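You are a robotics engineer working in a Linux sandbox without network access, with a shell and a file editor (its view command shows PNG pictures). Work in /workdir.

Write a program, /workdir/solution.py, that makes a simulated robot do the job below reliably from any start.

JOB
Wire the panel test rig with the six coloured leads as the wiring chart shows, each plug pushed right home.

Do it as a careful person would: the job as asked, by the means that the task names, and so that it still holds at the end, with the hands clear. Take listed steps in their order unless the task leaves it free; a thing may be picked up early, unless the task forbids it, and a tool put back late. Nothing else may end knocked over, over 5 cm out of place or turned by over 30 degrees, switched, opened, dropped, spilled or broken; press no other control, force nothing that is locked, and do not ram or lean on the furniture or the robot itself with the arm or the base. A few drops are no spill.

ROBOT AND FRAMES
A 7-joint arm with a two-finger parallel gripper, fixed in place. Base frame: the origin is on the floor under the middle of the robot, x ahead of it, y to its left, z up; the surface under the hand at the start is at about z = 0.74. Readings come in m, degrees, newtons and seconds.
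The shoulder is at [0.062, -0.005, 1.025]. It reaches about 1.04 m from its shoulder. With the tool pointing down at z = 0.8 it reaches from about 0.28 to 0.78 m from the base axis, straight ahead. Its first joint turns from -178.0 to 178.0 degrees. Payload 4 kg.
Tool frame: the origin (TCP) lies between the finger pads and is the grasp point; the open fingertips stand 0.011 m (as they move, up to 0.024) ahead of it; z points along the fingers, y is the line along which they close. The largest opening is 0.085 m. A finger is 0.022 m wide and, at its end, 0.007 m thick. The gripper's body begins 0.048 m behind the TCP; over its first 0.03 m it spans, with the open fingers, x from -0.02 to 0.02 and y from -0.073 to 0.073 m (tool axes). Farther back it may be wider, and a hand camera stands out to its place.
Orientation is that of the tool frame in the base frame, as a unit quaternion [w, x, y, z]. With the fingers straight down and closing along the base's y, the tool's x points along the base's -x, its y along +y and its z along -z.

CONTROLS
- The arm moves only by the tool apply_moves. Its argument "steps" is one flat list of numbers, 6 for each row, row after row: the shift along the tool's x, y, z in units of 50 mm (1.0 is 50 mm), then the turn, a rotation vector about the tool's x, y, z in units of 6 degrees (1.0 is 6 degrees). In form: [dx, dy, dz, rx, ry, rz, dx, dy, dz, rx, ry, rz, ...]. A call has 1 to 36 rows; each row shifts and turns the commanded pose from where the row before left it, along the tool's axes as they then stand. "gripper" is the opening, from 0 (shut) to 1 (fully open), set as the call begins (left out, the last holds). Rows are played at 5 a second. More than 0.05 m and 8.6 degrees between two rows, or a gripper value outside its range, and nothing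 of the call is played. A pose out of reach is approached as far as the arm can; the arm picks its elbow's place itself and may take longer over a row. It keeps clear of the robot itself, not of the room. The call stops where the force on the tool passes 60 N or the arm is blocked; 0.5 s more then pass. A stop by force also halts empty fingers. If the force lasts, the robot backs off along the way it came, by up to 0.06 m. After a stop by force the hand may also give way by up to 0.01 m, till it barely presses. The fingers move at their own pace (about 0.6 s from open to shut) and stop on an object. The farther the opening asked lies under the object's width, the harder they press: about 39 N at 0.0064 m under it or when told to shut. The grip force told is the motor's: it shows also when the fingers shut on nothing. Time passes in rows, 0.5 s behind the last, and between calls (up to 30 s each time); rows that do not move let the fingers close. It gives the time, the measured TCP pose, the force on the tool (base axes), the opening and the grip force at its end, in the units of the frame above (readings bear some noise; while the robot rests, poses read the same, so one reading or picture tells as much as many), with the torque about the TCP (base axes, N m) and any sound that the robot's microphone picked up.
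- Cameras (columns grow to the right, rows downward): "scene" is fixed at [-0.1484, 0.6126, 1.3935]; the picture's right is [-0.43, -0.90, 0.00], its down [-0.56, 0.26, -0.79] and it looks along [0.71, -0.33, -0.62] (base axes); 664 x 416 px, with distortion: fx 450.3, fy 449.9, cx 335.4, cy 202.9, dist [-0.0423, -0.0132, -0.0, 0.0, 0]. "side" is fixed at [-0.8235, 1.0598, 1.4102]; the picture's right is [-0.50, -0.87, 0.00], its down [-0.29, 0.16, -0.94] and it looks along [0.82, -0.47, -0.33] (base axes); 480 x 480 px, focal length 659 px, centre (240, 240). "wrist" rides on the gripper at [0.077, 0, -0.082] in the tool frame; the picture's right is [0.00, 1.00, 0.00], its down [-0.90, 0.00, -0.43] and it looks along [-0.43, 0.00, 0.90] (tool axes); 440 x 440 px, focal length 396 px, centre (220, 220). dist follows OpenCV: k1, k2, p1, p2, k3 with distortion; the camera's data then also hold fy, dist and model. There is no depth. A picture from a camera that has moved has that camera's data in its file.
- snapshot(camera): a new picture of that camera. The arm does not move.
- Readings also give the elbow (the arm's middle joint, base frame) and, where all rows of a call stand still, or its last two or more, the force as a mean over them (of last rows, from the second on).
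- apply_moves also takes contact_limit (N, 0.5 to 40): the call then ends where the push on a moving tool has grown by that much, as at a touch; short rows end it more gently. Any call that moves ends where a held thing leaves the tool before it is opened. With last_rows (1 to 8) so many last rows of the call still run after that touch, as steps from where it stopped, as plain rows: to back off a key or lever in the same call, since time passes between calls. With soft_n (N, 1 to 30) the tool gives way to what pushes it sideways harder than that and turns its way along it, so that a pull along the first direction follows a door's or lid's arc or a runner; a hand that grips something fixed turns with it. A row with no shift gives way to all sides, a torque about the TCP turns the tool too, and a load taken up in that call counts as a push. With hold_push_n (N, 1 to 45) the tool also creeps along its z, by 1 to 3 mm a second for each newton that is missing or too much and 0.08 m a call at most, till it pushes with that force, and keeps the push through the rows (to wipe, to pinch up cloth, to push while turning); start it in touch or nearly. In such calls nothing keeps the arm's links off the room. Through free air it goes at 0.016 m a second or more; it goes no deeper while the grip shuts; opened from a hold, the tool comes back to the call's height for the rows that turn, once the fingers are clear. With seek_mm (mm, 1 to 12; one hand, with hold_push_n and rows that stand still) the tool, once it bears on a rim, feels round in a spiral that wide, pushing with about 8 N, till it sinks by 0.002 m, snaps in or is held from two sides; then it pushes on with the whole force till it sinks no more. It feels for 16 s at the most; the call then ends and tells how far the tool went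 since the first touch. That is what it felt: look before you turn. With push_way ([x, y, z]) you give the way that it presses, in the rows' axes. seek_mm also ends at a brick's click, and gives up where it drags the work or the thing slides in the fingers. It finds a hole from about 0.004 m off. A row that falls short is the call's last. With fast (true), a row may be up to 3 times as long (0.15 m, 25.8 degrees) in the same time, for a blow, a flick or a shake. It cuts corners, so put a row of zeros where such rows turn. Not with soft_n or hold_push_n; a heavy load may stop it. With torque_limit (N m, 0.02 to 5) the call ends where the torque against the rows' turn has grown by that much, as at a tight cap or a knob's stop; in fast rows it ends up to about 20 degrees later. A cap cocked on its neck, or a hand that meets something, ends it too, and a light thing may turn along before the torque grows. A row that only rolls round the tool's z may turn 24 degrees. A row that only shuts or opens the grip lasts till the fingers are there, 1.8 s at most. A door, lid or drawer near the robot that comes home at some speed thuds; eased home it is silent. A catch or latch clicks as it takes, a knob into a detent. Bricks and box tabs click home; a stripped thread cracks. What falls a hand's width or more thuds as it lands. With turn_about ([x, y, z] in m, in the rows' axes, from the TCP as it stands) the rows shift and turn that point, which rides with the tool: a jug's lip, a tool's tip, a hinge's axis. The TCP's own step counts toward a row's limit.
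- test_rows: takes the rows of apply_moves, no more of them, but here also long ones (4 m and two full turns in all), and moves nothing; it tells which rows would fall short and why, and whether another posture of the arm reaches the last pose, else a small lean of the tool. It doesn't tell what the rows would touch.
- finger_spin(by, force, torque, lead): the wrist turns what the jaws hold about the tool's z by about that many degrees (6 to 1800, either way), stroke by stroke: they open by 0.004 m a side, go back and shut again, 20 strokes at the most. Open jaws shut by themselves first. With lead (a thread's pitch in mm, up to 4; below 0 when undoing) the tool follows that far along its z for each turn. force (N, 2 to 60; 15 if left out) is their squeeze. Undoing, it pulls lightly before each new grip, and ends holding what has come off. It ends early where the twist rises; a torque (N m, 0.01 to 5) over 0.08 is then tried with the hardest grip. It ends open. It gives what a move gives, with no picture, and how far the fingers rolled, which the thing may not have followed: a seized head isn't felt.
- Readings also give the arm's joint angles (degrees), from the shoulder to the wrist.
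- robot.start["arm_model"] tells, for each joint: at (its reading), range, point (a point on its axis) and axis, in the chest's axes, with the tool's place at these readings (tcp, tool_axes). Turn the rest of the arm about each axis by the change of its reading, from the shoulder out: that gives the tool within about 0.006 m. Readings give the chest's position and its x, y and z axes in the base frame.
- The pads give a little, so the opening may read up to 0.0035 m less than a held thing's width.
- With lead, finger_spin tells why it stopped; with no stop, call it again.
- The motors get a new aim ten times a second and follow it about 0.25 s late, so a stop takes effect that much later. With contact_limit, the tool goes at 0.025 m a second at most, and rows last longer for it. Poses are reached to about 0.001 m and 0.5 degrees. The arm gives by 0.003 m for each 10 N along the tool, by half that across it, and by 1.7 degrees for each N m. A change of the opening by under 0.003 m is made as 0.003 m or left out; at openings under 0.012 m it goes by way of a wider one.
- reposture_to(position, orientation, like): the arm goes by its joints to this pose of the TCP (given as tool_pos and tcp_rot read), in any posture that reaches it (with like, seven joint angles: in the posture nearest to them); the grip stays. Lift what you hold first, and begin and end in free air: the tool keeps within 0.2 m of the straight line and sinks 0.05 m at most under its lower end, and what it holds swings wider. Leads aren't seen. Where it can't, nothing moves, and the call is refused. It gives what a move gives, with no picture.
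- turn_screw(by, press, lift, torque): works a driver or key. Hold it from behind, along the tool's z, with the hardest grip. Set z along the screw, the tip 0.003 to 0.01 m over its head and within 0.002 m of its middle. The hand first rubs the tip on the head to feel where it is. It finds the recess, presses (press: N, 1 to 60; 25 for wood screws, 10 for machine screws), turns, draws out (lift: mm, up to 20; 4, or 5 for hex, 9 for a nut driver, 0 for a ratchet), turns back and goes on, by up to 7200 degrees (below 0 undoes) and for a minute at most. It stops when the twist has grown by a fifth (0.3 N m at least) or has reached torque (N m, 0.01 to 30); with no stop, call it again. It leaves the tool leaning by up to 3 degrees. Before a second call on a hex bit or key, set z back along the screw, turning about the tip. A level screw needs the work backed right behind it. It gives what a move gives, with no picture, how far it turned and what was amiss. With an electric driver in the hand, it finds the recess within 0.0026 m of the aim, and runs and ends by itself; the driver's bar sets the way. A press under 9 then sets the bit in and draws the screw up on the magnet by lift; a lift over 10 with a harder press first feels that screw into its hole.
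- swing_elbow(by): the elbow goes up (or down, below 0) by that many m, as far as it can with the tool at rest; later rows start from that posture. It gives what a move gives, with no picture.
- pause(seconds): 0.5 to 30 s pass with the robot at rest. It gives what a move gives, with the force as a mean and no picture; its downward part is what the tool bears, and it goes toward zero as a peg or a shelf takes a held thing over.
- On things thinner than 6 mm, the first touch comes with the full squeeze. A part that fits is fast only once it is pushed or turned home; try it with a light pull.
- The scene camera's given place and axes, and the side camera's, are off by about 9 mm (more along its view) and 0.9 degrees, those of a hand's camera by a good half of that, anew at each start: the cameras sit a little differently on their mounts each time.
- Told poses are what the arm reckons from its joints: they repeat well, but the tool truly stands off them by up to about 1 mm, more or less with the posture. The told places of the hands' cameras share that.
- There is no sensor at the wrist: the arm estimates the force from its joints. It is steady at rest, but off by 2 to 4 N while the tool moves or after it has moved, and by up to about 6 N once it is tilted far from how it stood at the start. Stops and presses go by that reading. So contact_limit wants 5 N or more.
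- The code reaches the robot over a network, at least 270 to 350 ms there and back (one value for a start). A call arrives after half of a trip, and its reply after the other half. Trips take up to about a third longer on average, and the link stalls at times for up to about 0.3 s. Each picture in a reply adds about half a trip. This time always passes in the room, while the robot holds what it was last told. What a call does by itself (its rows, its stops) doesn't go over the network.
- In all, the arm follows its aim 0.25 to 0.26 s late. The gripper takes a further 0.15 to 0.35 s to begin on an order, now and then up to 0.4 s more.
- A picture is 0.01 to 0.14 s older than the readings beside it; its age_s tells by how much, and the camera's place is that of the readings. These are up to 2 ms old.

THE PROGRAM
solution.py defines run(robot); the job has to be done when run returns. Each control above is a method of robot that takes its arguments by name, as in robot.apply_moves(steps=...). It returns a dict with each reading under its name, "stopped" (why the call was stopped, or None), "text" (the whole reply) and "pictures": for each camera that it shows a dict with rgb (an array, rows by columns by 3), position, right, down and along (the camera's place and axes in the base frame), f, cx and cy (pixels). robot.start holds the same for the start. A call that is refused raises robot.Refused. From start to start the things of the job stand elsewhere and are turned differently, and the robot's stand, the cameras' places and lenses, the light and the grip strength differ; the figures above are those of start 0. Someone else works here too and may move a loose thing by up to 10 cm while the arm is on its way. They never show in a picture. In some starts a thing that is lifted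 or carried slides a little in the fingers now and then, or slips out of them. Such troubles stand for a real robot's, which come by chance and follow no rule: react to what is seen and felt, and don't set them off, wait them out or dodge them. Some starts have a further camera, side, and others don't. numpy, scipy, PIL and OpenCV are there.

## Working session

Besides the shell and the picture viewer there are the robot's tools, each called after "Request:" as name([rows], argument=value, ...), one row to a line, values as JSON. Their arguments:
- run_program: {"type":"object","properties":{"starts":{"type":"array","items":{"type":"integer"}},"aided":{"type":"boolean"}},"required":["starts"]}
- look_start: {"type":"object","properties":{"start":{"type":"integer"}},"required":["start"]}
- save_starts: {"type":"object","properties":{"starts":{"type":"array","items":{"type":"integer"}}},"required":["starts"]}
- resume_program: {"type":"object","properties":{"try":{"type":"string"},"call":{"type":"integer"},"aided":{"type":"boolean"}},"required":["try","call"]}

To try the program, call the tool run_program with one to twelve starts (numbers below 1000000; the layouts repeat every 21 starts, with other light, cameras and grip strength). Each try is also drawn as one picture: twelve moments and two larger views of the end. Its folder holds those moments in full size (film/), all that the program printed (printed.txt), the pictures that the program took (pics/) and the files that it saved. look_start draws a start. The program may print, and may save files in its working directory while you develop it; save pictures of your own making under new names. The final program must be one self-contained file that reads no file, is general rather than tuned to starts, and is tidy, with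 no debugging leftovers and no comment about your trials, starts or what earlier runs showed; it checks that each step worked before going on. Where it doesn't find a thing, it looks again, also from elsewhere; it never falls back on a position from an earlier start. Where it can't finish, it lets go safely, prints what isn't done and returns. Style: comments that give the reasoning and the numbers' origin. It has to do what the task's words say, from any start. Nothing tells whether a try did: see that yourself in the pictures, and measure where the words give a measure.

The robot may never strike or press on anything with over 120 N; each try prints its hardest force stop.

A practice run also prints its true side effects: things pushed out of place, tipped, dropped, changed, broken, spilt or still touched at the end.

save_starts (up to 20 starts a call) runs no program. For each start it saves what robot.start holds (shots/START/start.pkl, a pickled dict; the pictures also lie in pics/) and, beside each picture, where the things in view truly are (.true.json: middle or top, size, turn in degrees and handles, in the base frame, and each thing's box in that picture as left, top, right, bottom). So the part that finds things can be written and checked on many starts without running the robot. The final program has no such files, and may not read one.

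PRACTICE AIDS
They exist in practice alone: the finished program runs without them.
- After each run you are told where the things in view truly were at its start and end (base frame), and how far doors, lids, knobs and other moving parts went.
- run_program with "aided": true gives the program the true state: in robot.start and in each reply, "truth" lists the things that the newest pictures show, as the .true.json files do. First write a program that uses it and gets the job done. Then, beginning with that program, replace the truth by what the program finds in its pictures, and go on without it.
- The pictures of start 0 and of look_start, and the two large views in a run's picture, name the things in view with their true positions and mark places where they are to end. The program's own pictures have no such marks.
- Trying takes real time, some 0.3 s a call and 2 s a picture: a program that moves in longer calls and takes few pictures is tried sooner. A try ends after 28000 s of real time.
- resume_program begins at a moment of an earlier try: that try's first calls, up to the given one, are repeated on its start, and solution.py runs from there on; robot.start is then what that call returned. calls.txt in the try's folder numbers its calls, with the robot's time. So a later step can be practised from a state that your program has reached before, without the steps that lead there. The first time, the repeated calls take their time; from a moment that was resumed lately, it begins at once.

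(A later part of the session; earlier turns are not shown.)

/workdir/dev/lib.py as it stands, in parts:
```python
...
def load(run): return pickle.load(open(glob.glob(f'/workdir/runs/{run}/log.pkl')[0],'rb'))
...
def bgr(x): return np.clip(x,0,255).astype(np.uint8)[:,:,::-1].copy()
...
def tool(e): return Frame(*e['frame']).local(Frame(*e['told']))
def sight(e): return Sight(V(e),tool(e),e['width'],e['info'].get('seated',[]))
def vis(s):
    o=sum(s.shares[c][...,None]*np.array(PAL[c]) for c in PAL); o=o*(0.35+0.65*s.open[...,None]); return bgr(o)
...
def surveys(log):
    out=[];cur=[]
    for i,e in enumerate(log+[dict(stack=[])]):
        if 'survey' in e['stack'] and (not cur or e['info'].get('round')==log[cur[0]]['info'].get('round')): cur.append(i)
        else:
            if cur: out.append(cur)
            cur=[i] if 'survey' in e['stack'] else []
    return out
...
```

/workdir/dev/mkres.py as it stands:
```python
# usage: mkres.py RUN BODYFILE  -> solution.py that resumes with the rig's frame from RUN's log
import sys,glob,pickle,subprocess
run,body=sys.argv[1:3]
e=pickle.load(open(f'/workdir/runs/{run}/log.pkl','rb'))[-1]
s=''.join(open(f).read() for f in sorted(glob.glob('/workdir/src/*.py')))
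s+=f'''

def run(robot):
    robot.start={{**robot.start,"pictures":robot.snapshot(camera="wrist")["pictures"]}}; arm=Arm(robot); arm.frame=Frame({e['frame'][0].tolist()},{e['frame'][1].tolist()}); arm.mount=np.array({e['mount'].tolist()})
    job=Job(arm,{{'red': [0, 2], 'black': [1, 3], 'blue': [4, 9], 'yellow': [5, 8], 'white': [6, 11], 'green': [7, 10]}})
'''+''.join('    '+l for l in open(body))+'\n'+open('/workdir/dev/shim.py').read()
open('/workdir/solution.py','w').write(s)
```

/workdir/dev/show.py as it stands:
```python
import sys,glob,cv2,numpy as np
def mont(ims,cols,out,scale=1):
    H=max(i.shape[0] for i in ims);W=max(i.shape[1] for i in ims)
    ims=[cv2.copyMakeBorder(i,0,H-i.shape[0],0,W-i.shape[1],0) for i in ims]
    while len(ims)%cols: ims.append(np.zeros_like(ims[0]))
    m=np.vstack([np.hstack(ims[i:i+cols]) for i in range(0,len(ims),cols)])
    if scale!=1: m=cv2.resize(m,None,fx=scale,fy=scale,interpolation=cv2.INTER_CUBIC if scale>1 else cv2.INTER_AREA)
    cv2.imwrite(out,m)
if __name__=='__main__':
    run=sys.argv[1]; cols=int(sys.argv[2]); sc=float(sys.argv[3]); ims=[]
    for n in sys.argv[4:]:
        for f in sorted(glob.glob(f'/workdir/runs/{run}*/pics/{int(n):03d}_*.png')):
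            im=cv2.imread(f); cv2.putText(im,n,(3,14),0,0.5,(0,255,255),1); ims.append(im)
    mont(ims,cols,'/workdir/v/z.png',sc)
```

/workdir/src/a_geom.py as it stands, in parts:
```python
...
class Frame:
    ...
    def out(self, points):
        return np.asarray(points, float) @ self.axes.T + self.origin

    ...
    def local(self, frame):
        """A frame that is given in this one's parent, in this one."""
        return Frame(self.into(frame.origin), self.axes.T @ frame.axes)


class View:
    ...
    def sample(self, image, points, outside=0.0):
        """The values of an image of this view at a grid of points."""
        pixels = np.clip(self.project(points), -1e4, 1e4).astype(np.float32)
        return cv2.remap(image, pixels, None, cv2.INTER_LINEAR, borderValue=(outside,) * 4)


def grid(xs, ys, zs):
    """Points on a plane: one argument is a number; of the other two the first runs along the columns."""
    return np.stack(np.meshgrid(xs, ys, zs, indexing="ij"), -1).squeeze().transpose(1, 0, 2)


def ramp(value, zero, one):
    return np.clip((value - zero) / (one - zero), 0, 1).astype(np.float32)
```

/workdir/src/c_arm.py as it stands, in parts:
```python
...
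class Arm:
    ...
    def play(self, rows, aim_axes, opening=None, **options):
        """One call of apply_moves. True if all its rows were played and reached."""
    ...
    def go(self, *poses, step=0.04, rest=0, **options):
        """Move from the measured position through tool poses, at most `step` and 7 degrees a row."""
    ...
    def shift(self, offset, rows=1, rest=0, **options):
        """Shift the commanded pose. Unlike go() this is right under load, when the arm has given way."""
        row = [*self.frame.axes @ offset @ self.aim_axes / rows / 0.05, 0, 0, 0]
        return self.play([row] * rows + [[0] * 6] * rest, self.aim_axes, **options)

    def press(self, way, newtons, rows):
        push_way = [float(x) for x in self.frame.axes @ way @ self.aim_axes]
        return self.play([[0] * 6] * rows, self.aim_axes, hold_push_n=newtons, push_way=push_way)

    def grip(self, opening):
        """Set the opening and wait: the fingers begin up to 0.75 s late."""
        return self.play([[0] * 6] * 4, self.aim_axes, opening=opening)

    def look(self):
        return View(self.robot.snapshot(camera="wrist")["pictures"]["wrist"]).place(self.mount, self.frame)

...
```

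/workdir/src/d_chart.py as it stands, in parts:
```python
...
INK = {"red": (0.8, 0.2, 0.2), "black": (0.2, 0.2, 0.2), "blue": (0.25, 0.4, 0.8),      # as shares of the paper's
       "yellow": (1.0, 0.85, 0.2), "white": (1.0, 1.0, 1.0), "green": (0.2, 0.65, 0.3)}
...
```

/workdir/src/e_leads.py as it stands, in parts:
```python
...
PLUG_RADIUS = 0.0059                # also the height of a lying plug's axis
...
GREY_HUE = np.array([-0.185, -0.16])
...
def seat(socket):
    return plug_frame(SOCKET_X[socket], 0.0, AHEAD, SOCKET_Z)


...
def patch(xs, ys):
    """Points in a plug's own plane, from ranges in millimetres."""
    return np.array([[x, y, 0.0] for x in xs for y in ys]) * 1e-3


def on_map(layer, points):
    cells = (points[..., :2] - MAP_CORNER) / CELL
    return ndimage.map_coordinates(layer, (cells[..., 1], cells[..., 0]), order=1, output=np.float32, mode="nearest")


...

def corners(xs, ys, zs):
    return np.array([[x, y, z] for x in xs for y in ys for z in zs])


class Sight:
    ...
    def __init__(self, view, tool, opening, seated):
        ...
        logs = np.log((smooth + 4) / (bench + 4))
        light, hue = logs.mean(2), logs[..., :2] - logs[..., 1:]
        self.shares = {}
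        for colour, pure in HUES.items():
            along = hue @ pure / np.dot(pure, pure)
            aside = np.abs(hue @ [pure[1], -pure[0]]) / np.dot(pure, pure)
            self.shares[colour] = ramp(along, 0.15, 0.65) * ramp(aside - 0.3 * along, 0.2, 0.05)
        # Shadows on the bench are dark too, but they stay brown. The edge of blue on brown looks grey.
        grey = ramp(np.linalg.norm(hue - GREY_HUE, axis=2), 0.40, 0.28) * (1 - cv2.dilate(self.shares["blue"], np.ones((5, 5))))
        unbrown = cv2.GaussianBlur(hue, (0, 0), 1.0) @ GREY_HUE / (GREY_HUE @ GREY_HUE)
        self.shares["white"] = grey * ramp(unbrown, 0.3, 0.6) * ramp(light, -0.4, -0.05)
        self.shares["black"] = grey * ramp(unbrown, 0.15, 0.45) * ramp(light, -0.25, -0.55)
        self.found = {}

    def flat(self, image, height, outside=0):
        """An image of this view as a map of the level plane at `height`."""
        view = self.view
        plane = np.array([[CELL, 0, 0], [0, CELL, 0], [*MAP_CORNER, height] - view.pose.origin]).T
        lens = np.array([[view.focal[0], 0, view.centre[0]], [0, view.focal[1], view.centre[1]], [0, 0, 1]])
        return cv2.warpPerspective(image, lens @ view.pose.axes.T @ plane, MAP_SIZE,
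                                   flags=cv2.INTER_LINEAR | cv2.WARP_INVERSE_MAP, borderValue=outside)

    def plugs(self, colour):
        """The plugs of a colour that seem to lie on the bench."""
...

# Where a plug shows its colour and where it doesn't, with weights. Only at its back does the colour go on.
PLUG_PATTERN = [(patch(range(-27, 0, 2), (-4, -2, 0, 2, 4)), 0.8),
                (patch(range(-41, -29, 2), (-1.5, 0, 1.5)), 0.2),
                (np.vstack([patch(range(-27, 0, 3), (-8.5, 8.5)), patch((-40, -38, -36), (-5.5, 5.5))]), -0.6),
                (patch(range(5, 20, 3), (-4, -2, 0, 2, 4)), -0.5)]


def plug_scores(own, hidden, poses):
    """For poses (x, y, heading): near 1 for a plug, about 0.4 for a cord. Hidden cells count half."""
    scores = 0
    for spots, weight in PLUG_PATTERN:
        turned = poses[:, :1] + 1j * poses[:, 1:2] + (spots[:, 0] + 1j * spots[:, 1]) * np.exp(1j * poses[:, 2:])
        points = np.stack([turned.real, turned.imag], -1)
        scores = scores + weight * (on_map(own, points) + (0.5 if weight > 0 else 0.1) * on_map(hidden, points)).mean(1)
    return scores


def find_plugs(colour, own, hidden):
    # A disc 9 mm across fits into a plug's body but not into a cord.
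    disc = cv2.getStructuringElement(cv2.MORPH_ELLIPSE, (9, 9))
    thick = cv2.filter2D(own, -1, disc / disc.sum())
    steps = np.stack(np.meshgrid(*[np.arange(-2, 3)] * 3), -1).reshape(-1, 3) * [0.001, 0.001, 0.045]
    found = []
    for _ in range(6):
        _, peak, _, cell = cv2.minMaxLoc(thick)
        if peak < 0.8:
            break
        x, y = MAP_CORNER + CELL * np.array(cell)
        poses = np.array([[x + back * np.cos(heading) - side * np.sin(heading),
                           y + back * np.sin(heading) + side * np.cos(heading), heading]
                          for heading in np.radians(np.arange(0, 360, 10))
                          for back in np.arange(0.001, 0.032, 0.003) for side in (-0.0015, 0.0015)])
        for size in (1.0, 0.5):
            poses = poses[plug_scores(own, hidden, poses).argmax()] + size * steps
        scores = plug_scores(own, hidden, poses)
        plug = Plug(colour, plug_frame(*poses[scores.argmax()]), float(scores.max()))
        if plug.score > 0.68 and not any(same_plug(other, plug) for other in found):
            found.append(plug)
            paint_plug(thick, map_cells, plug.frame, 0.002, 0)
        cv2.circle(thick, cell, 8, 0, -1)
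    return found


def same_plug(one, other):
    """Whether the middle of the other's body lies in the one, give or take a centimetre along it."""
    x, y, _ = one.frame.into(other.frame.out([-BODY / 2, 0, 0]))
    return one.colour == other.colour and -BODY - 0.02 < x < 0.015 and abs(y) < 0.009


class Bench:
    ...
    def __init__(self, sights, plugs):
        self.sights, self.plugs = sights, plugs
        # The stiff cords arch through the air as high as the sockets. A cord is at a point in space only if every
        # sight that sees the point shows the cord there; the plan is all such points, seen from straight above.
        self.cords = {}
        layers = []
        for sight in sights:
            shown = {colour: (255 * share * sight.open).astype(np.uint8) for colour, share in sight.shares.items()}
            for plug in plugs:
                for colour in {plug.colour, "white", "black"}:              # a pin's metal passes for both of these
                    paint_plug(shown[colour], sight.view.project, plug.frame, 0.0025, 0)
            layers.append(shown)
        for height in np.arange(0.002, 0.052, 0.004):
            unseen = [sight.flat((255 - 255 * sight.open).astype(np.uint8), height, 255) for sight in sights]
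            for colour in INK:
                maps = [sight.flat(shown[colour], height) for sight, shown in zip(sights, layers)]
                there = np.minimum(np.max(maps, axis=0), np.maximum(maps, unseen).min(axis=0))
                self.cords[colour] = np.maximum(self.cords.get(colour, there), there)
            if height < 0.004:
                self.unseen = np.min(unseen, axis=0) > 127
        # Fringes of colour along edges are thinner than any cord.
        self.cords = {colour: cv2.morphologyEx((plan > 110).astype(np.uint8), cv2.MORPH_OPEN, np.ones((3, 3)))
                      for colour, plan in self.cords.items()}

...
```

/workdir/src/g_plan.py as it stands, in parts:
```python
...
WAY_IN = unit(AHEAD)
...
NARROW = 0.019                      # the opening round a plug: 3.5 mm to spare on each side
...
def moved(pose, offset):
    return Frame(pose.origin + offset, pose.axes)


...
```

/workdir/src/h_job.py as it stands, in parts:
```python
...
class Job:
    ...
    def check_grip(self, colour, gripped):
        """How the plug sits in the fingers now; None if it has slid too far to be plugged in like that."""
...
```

View /workdir/v/z.png

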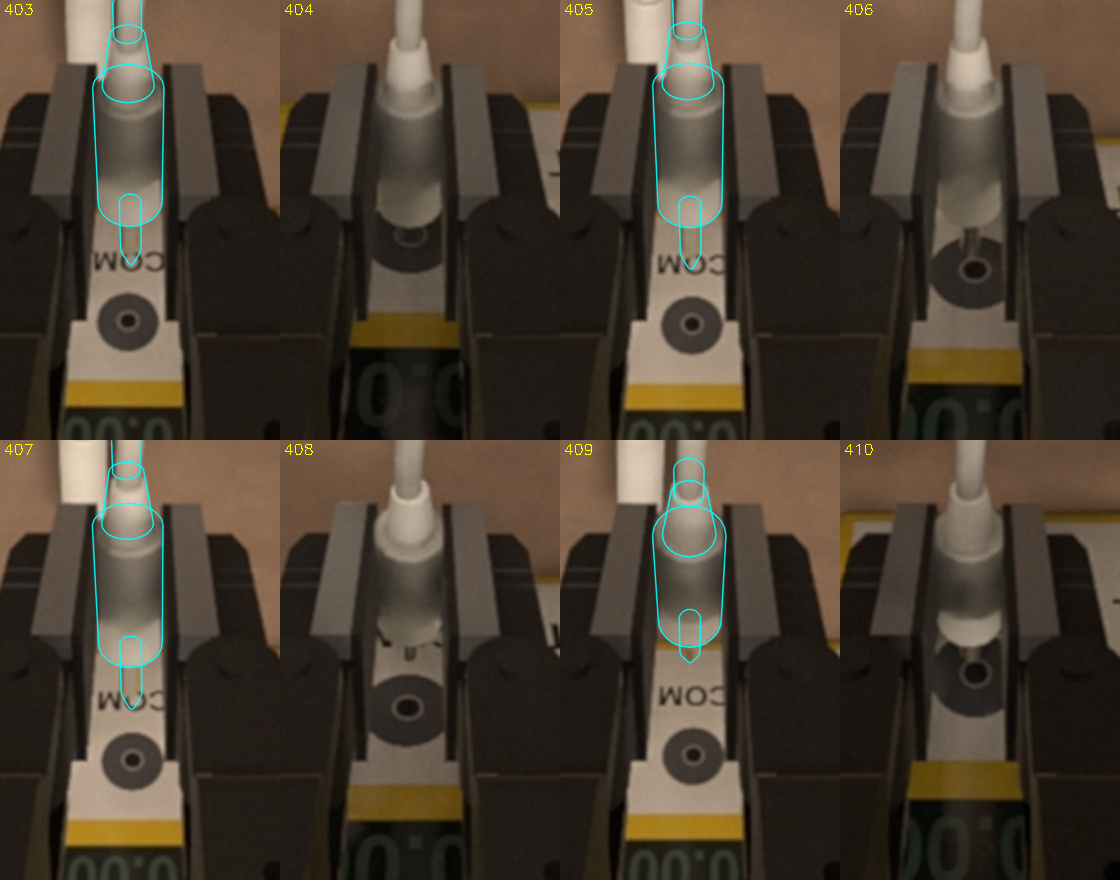

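```bash
cd /workdir && python - <<'E'
p='src/e_leads.py'; s=open(p).read()
s=s.replace("""        self.shares["black"] = grey * ramp(unbrown, 0.15, 0.45) * ramp(light, -0.25, -0.55)
""","""        black = grey * ramp(unbrown, 0.15, 0.45) * ramp(light, -0.25, -0.55)
        # A pale streak with black on both sides is the shine on a black plug.
        self.shares["black"] = np.minimum(grey, cv2.morphologyEx(black, cv2.MORPH_CLOSE, disc(9)) * ramp(unbrown, 0.15, 0.45))
        self.shares["white"] *= 1 - self.shares["black"]
""")
s=s.replace("""def corners(xs, ys, zs):""","""def disc(size):
    return cv2.getStructuringElement(cv2.MORPH_ELLIPSE, (size, size))


def corners(xs, ys, zs):""")
a=s.index("# Where a plug shows its colour"); b=s.index("def plug_scores")
s=s[:a]+'''# Where a plug shows its colour and where it doesn't, with weights. Only at its back does the colour go on.
# The pin is left out: its metal may look white or black.
PLUG_PATTERN = [(patch(range(-27, 0, 2), (-4, -2, 0, 2, 4)), 0.7),
                (np.vstack([patch(range(-35, -28, 2), (-2.5, 0, 2.5)), patch(range(-50, -36, 2), [0])]), 0.3),
                (np.vstack([patch(range(-27, 0, 3), (-8.5, 8.5)), patch((-40, -38, -36), (-5.5, 5.5))]), -0.6),
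                (np.vstack([patch(range(5, 20, 3), (-4.5, 4.5)), patch((22, 25, 28), (-2, 0, 2))]), -0.5)]


'''+s[b:]
s=s.replace("""    # A disc 9 mm across fits into a plug's body but not into a cord.
    disc = cv2.getStructuringElement(cv2.MORPH_ELLIPSE, (9, 9))
    thick = cv2.filter2D(own, -1, disc / disc.sum())
""","""    # A disc 9 mm across fits into a plug's body but not into a cord; the grey floor fills a far wider square too.
    thick = cv2.filter2D(own, -1, disc(9) / disc(9).sum()) * (cv2.blur(own, (31, 31)) < 0.65)
""")
s=s.replace("for _ in range(6):\n        _, peak","for _ in range(8):\n        _, peak")
# occlusion-aware hull
s=s.replace("""                there = np.minimum(np.max(maps, axis=0), np.maximum(maps, unseen).min(axis=0))
""","""                there = np.minimum(np.max(maps, axis=0), np.maximum(maps, unseen).min(axis=0))
""")
open(p,'w').write(s)
E
cat > dev/t_d.py <<'E'
exec(open('/workdir/dev/lib.py').read())
import collections
for run in sys.argv[1:]:
    log=load(run); sv=surveys(log)
    for g in sv[::4]:
        ss=[sight(log[i]) for i in g[:6]]; out=[]
        for c in INK:
            ps=[]
            for p in sorted([p for s in ss for p in s.plugs(c)],key=lambda p:-p.score):
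                if not any(same_plug(q,p) for q in ps): ps.append(p)
            W={'red': [0, 2], 'black': [1, 3], 'blue': [4, 9], 'yellow': [5, 8], 'white': [6, 11], 'green': [7, 10]}
            n=len(set(W[c])-set(log[g[0]]['info']['seated']))
            out.append(f"{c[:3]}{n}:"+','.join('%d'%(p.score*100)+('@%d,%d'%(p.frame.origin[0]*1e3,p.frame.origin[1]*1e3) if p.score<0.85 else '') for p in ps))
        print(run[4:],g[0],' '.join(out))
E
python dev/t_d.py 010_start2 010_start4 010_start27
```

```text
start2 11 red2:99,99 bla2:82@13,-89,82@-42,-54 blu2:99,98 yel2:99,99 whi2:87,86 gre2:99,99
start2 79 red1:94 bla1:80@-9,-88 blu2:99,99 yel1:88 whi2:86,85 gre1:99
start2 154 red1:99 bla1:81@-9,-88 blu2:99,99 yel1:89 whi1:87 gre0:
start2 222 red1:99 bla1:81@-10,-88 blu2:99,97 yel1:88 whi1:87 gre0:
start2 293 red1:99 bla1:80@-10,-88 blu1:99 yel1:98 whi1:86 gre0:98
start2 362 red1:99 bla1:81@-9,-88 blu1:99 yel0: whi1:85 gre0:86
start2 438 red0: bla1:82@-10,-88 blu0: yel0: whi0: gre0:95
start2 501 red0: bla1:82@-15,-83 blu0: yel0: whi0: gre0:95
start4 11 red2:99,99 bla2:81@41,-147,81@-21,-128 blu2:99,99 yel2:99,98 whi2:89,88 gre2:99,99
start4 83 red2:99,69@158,-7 bla2:81@42,-147,80@-21,-128 blu2:99,99 yel2:99,98 whi2:88,88 gre1:99
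start4 155 red2:99,71@158,-6 bla2:82@-21,-127,80@41,-148 blu2:99,99 yel2:99,98 whi2: gre1:99
start4 227 red2:99,74@157,-7 bla2:81@-20,-127,80@41,-147 blu2:99,99 yel2:99,98 whi2:70@568,-188 gre1:99
start4 295 red2:99,74@157,-6 bla2:82@-21,-127,81@41,-147 blu2:99,99 yel2:99,98 whi2:68@581,-205 gre0:
start4 369 red2:99,74@157,-7 bla2:82@-20,-127,81@41,-148 blu1:99 yel1:98 whi2:76@602,-274 gre0:
start4 438 red2:99,73@156,-7 bla2:80@41,-147,80@-21,-128 blu0:68@415,-67 yel1:91 whi2:76@601,-273 gre0:
start4 506 red2:99,76@157,-7 bla1:81@-42,-129 blu0:68@416,-65 yel1:91 whi2:86 gre0:
start27 11 red2:99,99 bla2:80@39,-139,78@-23,-128 blu2:99,98 yel2:99,98 whi2:86,85 gre2:99,98
start27 86 red2:99,69@128,-3 bla2:80@40,-138,79@-23,-128 blu2:99,98 yel1:99 whi2:87,87 gre2:99,99
start27 159 red2:99,96 bla1:79@42,-136 blu2:99,98 yel1:98 whi2:86,86 gre2:99,98
start27 237 red1:99 bla1:80@43,-136 blu2:98,70@216,-3 yel1:99 whi2:86,86 gre2:99,98
start27 308 red1:99 bla1:81@43,-136 blu2:69@217,-5 yel1:98 whi2:86,86 gre2:99,99
start27 370 red1:99 bla0: blu1:99,72@236,-149 yel1:98 whi2:86,86 gre2:99,98
start27 447 red0: bla0: blu1:99,71@276,-158 yel1:96,70@499,-168 whi1:86 gre1:98
start27 490 red0: bla0: blu1:99,71@237,-149 yel1:91 whi1:85,69@857,-42 gre0:
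```

```bash
cd /workdir && cat > dev/t_e.py <<'E'
exec(open('/workdir/dev/lib.py').read())
ims=[]
for run,i,c in (('010_start2',11,'black'),('010_start27',11,'black'),('010_start2',292,'black'),('010_start27',16,'white'),('010_start4',537,'white'),('010_start27',12,'red')):
    log=load(run); s=sight(log[i]); ps=s.plugs(c)
    if not ps: s=sight(log[i+1]); ps=s.plugs(c)
    p=ps[0]; g=p.frame.out(grid(np.arange(-0.06,0.035,0.00025),np.arange(-0.015,0.015,0.00025),0.0))
    own=s.flat(s.shares[c]*s.open,PLUG_RADIUS)
    print(c,p.score,[round(float(on_map(own,p.frame.out(sp)).mean()),2) for sp,w in PLUG_PATTERN])
    a=bgr(s.view.sample(s.view.rgb,g)); b=s.view.sample(vis(s),g)
    for sp,w in PLUG_PATTERN:
        for q in sp: cv2.circle(b,(int((q[0]+0.06)/0.00025),int((q[1]+0.015)/0.00025)),1,(0,255,0) if w>0 else (0,0,255),-1)
    ims+=[a,b]
mont(ims,2,'v/z.png')
E
python dev/t_e.py
```

```text
Traceback (most recent call last):
  File "/workdir/dev/t_e.py", line 6, in <module>
    p=ps[0]; g=p.frame.out(grid(np.arange(-0.06,0.035,0.00025),np.arange(-0.015,0.015,0.00025),0.0))
      ~~^^^
IndexError: list index out of range
```

View /workdir/v/z.png

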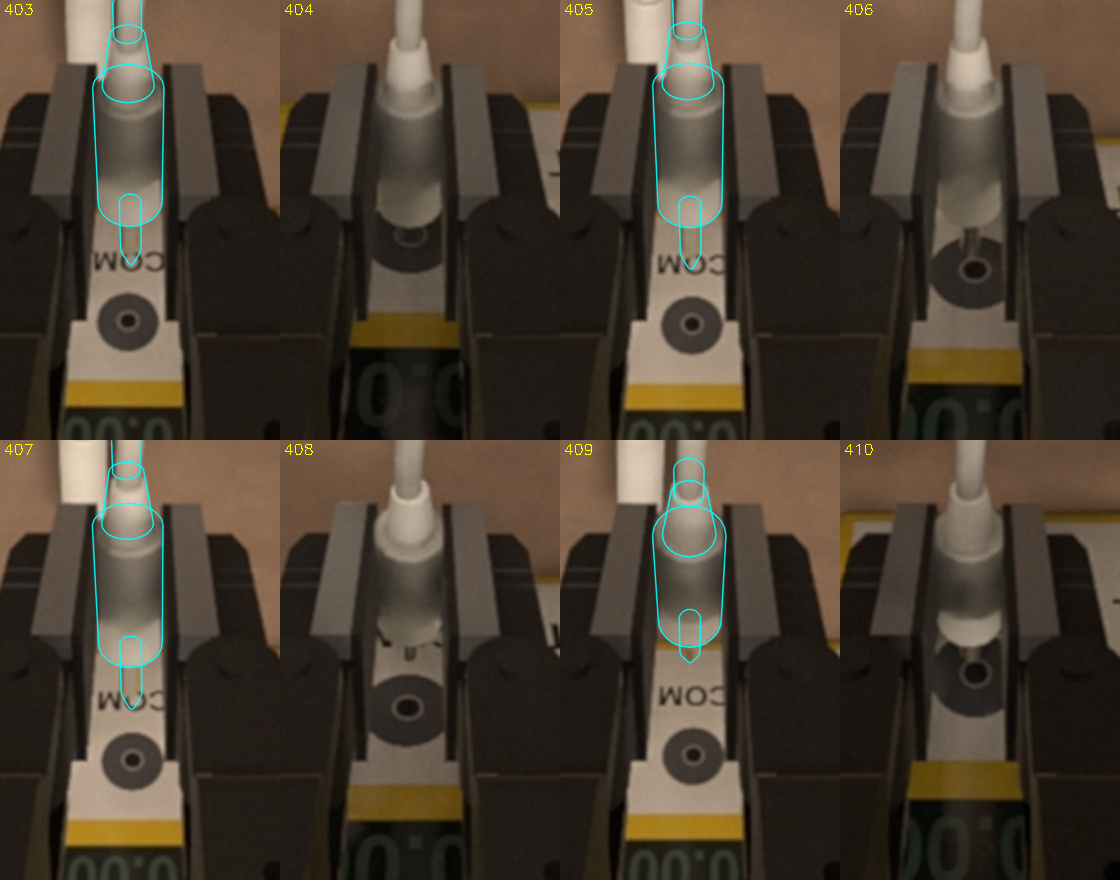

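```bash
cd /workdir && grep -n "disc(" src/e_leads.py; grep -n "The pin is left" src/e_leads.py; sed -i "s/    if not ps: s=sight(log\[i+1\]); ps=s.plugs(c)/    while not ps: i+=1; s=sight(log[i]); ps=s.plugs(c)/; s/print(c,p.score/print(i,c,p.score/" dev/t_e.py; python dev/t_e.py
```

```text
69:def disc(size):
112:        self.shares["black"] = np.minimum(grey, cv2.morphologyEx(black, cv2.MORPH_CLOSE, disc(9)) * ramp(unbrown, 0.15, 0.45))
153:    thick = cv2.filter2D(own, -1, disc(9) / disc(9).sum()) * (cv2.blur(own, (31, 31)) < 0.65)
134:# The pin is left out: its metal may look white or black.
15 black 0.8203643560409546 [0.82, 0.83, 0.0, 0.0]
14 black 0.8019903302192688 [0.82, 0.76, 0.0, 0.0]
292 black 0.837512731552124 [0.85, 0.82, 0.0, 0.0]
25 white 0.7180868983268738 [0.72, 0.35, 0.0, 0.0]
537 white 0.689024031162262 [0.99, 0.94, 0.48, 0.0]
13 red 0.9772693514823914 [1.0, 1.0, 0.03, 0.01]
```

View /workdir/v/z.png

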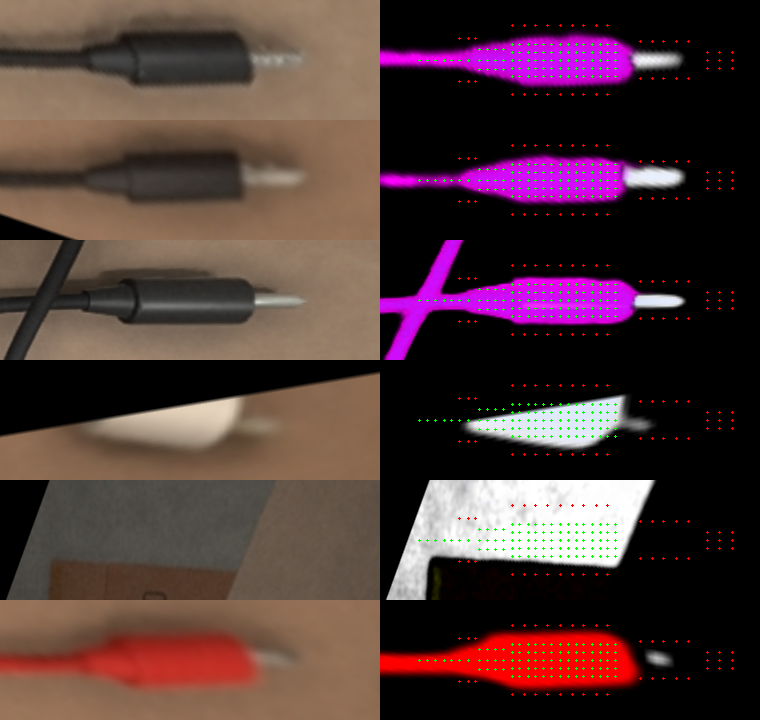

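```bash
cd /workdir && python - <<'E'
p='src/e_leads.py'; s=open(p).read()
s=s.replace("""        grey = ramp(np.linalg.norm(hue - GREY_HUE, axis=2), 0.40, 0.28) * (1 - cv2.dilate(self.shares["blue"], np.ones((5, 5))))
""","""        grey = ramp(np.linalg.norm(hue - GREY_HUE, axis=2), 0.40, 0.28)
        grey *= ramp(cv2.dilate(self.shares["blue"], np.ones((5, 5))), 0.8, 0.4)
""")
open(p,'w').write(s)
E
python - <<'E'
exec(open('/workdir/dev/lib.py').read())
ims=[]
for run in ('010_start2','010_start4','010_start27'):
    log=load(run); g=max(surveys(log),key=len)
    G=grid(np.arange(-0.5,1.1,0.002),np.arange(0.05,-0.5,-0.002),0.0); acc=np.zeros(G.shape[:2]+(3,)); 
    for i in g[-4:]:
        s=sight(log[i]); v=s.view; m=v.sample(np.ones((440,440),np.float32),G)>0.99; acc[m]=v.sample(v.rgb,G)[m]
    im=bgr(acc)
    for y in (-0.3,-0.35): cv2.line(im,(0,int((0.05-y)/0.002)),(800,int((0.05-y)/0.002)),(0,255,255),1)
    for x in (-0.3,0,0.574,0.9): cv2.line(im,(int((x+0.5)/0.002),0),(int((x+0.5)/0.002),300),(0,255,255),1)
    ims.append(im)
mont(ims,1,'v/z.png')
E
```

```text
(no output)
```

View /workdir/v/z.png

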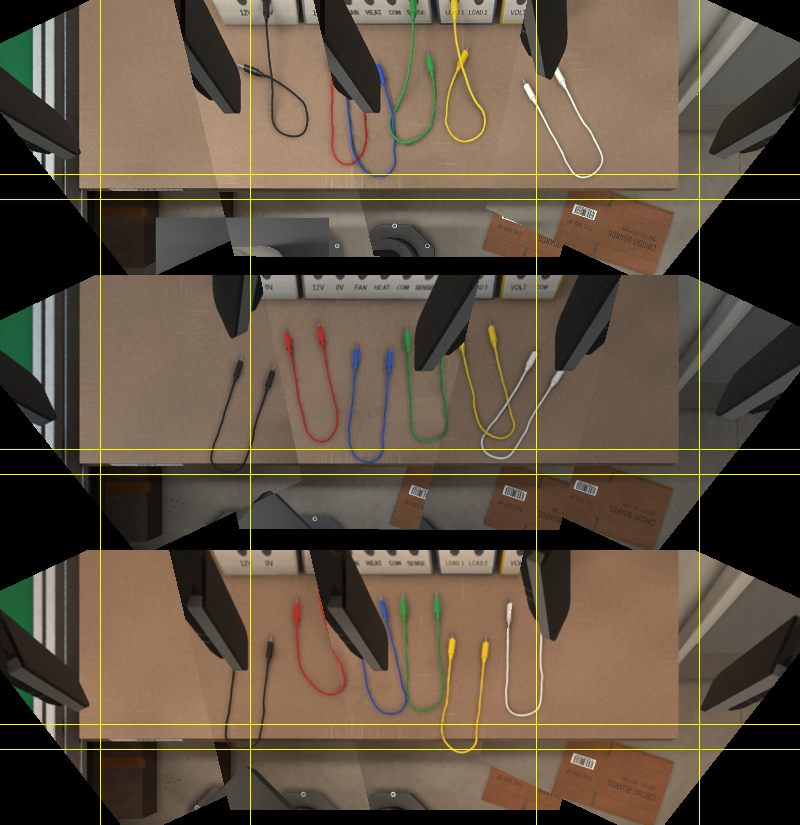

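```bash
cd /workdir && cat > /tmp/b1.py <<'E'
k=2
pw=lambda w:[float(x) for x in arm.frame.axes @ w @ arm.aim_axes]
for off in ([0,0,0.004],[0,0,-0.004],[0.0035,0,0]):
    p0=arm.aim
    arm.go(moved(p0,off),rest=1)
    arm.press(WAY_IN,6,8)
    arm.play([[0]*6]*10, arm.aim_axes, hold_push_n=9, push_way=pw(WAY_IN), seek_mm=6)
    print(arm.reply['text'][-300:].split('\n')[-1])
    arm.look()
    arm.shift(-0.02*WAY_IN,rows=2)
    arm.go(p0,rest=1); arm.go(p0,rest=1)
    job.check_grip('red',arm.tool.local(moved(seat(2),-0.023*WAY_IN)))
arm.press(WAY_IN,8,10); arm.grip(NARROW)
E
python dev/mkres.py 010_start27 /tmp/b1.py
```

```text
(no output)
```

Request:
resume_program(try="010_start27", call=47)

```text
start 27: the program ran to its end; ended at 141 s after 27 calls; force stops 0; side effects: none; picture: runs/016_start27/film.png
truly, at the start (base frame, m): red test lead middle [0.399, 0.241, 0.743]; red plug middle [0.453, 0.356, 0.746], turned -40.0 degrees; red plug middle [0.504, 0.313, 0.746], turned -40.0 degrees; black test lead middle [0.244, 0.294, 0.743]; black plug middle [0.321, 0.395, 0.746], turned -53.0 degrees; black plug middle [0.361, 0.342, 0.746], turned -53.0 degrees; blue test lead middle [0.487, 0.151, 0.743]; blue plug middle [0.523, 0.272, 0.746], turned -31.0 degrees; blue plug middle [0.579, 0.238, 0.746], turned -31.0 degrees; yellow test lead middle [0.547, -0.013, 0.743]; yellow plug middle [0.621, 0.089, 0.746], turned -51.0 degrees; yellow plug middle [0.663, 0.038, 0.746], turned -51.0 degrees; white test lead middle [0.685, -0.052, 0.743]; white plug middle [0.751, 0.057, 0.746], turned -46.0 degrees; white plug middle [0.796, 0.009, 0.746], turned -46.0 degrees; green test lead middle [0.55, 0.098, 0.743]
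truly, at the end (base frame, m): red test lead middle [0.428, 0.26, 0.752]; red plug middle [0.452, 0.357, 0.746], turned -46.0 degrees; red plug middle [0.522, 0.366, 0.781], turned -44.0 degrees; black test lead middle [0.244, 0.294, 0.743]; black plug middle [0.321, 0.395, 0.746], turned -53.0 degrees; black plug middle [0.361, 0.342, 0.746], turned -53.0 degrees; blue test lead middle [0.487, 0.151, 0.743]; blue plug middle [0.523, 0.272, 0.746], turned -31.0 degrees; blue plug middle [0.579, 0.238, 0.746], turned -31.0 degrees; yellow test lead middle [0.547, -0.013, 0.743]; yellow plug middle [0.621, 0.089, 0.746], turned -51.0 degrees; yellow plug middle [0.663, 0.038, 0.746], turned -51.0 degrees; white test lead middle [0.685, -0.052, 0.743]; white plug middle [0.751, 0.057, 0.746], turned -46.0 degrees; white plug middle [0.796, 0.009, 0.746], turned -46.0 degrees; green test lead middle [0.55, 0.098, 0.743]
3.9] F[-0.3 -0.8 -1.6] w12.0 q[9, 51, -46, 98, -119, -39, -41] 
   [ 100.4 #1] run/go p[139.2 -48.6  62.4] F[-0.8 -0.6 -1.2] w12.0 q[8, 51, -46, 99, -118, -37, -41] 
   [ 101.6 #1] run/go p[138.4 -47.7  62.5] F[ 0.1 -0.6 -0.9] w12.0 q[8, 51, -46, 99, -118, -37, -41] 
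held 0.81 [ 1.2 -1.1 -0.4] 1.2 -8.1
   [ 103.7 #2] run/go p[138.1 -48.2  58.4] F[-0.7  0.4 -1.3] w12.0 q[8, 51, -46, 99, -117, -36, -42] 
   [ 106.1 #2] run/run/press p[138.2 -43.2  57.6] F[-2.1 -6.2 -0.3] w12.0 q[9, 51, -46, 98, -118, -37, -41] 
   [ 114.7 #2] <module>/run/run p[138.  -30.7  63.6] F[-0.2 -0.8 -1.3] w12.0 q[9, 53, -47, 94, -121, -41, -37] ['the tool went since the first touch: [0.0087, 0.0089, 0.0062]', 'stopped in row 10: it sank and bears again, or is held from two sides; the commanded pose is now the measured one']
stopped in row 10: it sank and bears again, or is held from two sides; the commanded pose is now the measured one
   [ 116.4 #3] run/run/shift p[138.6 -50.6  63.5] F[-0.4 -0.8 -1.4] w12.0 q[8, 51, -47, 98, -120, -38, -39] 
   [ 117.7 #3] run/go p[137.7 -47.8  62.4] F[-0.6 -0.8 -2.6] w12.0 q[8, 50, -46, 99, -118, -36, -41] 
   [ 118.9 #3] run/go p[138.4 -47.3  62.4] F[-0.6 -1.1 -1.7] w12.0 q[8, 50, -46, 99, -118, -36, -41] 
held 0.8 [ 1.1 -0.9 -0.4] 1.4 -7.6
   [ 121.0 #4] run/go p[141.8 -48.   62.5] F[-1.1  0.1 -1.9] w12.0 q[8, 51, -46, 99, -118, -36, -41] 
   [ 123.4 #4] run/run/press p[142.3 -42.7  61.9] F[-0.4 -4.7 -1.3] w12.0 q[8, 51, -46, 98, -119, -37, -40] 
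   [ 130.9 #4] <module>/run/run p[137.1 -30.6  64.1] F[-1.3 -1.  -1. ] w12.0 q[10, 52, -47, 95, -120, -40, -38] ['the tool went since the first touch: [0.005, 0.0121, 0.0021]', 'stopped in row 10: it sank and bears again, or is held from two sides; the commanded pose is now the measured one']
stopped in row 10: it sank and bears again, or is held from two sides; the commanded pose is now the measured one
   [ 132.7 #5] run/run/shift p[137.9 -50.2  64.2] F[ 0.1  0.5 -1.7] w12.0 q[8, 50, -46, 99, -119, -38, -40] 
   [ 134.0 #5] run/go p[137.7 -47.6  61.7] F[-1.2 -0.2 -2.2] w11.5 q[9, 50, -45, 99, -118, -36, -41] 
   [ 135.2 #5] run/go p[138.4 -46.7  63.1] F[-0.7  0.1 -2.3] w11.5 q[8, 50, -45, 99, -118, -36, -41] 
held 0.8 [ 1.8 -0.8 -0.2] 1.9 -7.6
   [ 138.8 #6] run/run/press p[137.5 -34.4  63.2] F[-2.5 -4.2 -0.3] w11.5 q[9, 52, -46, 96, -119, -38, -39] 
   [ 140.9 #6] run/run/grip p[138.3 -33.3  62.9] F[-0.4 -0.7 -1. ] w18.9 q[9, 51, -46, 96, -119, -37, -40] 
real time 122 cpu 1
.
.
.
.
.
.
.
.
.
.
.
.
```

```bash
cd /workdir && cut -c1-330 runs/016_start27/printed.txt | grep -E "run/run p|press|held"
```

```text
   [  89.3 #0] run/run/press p[138.7 -43.4  66. ] F[ 1.3 -4.  -0.5] w12.0 q[8, 51, -47, 98, -118, -38, -41] 
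   [  97.5 #0] <module>/run/run p[136.7 -31.   63.9] F[ 0.5 -1.5 -0.6] w12.0 q[10, 53, -47, 94, -120, -41, -38] ['the tool went since the first touch: [0.0073, 0.0102, -0.0022]', 'stopped in row 10: it sank and bears again, or is held from two sides; the commanded pose is now the measured one']
stopped in row 10: it sank and bears again, or is held from two sides; the commanded pose is now the measured one
held 0.81 [ 1.2 -1.1 -0.4] 1.2 -8.1
   [ 106.1 #2] run/run/press p[138.2 -43.2  57.6] F[-2.1 -6.2 -0.3] w12.0 q[9, 51, -46, 98, -118, -37, -41] 
   [ 114.7 #2] <module>/run/run p[138.  -30.7  63.6] F[-0.2 -0.8 -1.3] w12.0 q[9, 53, -47, 94, -121, -41, -37] ['the tool went since the first touch: [0.0087, 0.0089, 0.0062]', 'stopped in row 10: it sank and bears again, or is held from two sides; the commanded pose is now the measured one']
stopped in row 10: it sank and bears again, or is held from two sides; the commanded pose is now the measured one
held 0.8 [ 1.1 -0.9 -0.4] 1.4 -7.6
   [ 123.4 #4] run/run/press p[142.3 -42.7  61.9] F[-0.4 -4.7 -1.3] w12.0 q[8, 51, -46, 98, -119, -37, -40] 
   [ 130.9 #4] <module>/run/run p[137.1 -30.6  64.1] F[-1.3 -1.  -1. ] w12.0 q[10, 52, -47, 95, -120, -40, -38] ['the tool went since the first touch: [0.005, 0.0121, 0.0021]', 'stopped in row 10: it sank and bears again, or is held from two sides; the commanded pose is now the measured one']
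stopped in row 10: it sank and bears again, or is held from two sides; the commanded pose is now the measured one
held 0.8 [ 1.8 -0.8 -0.2] 1.9 -7.6
   [ 138.8 #6] run/run/press p[137.5 -34.4  63.2] F[-2.5 -4.2 -0.3] w11.5 q[9, 52, -46, 96, -119, -38, -39] 
```

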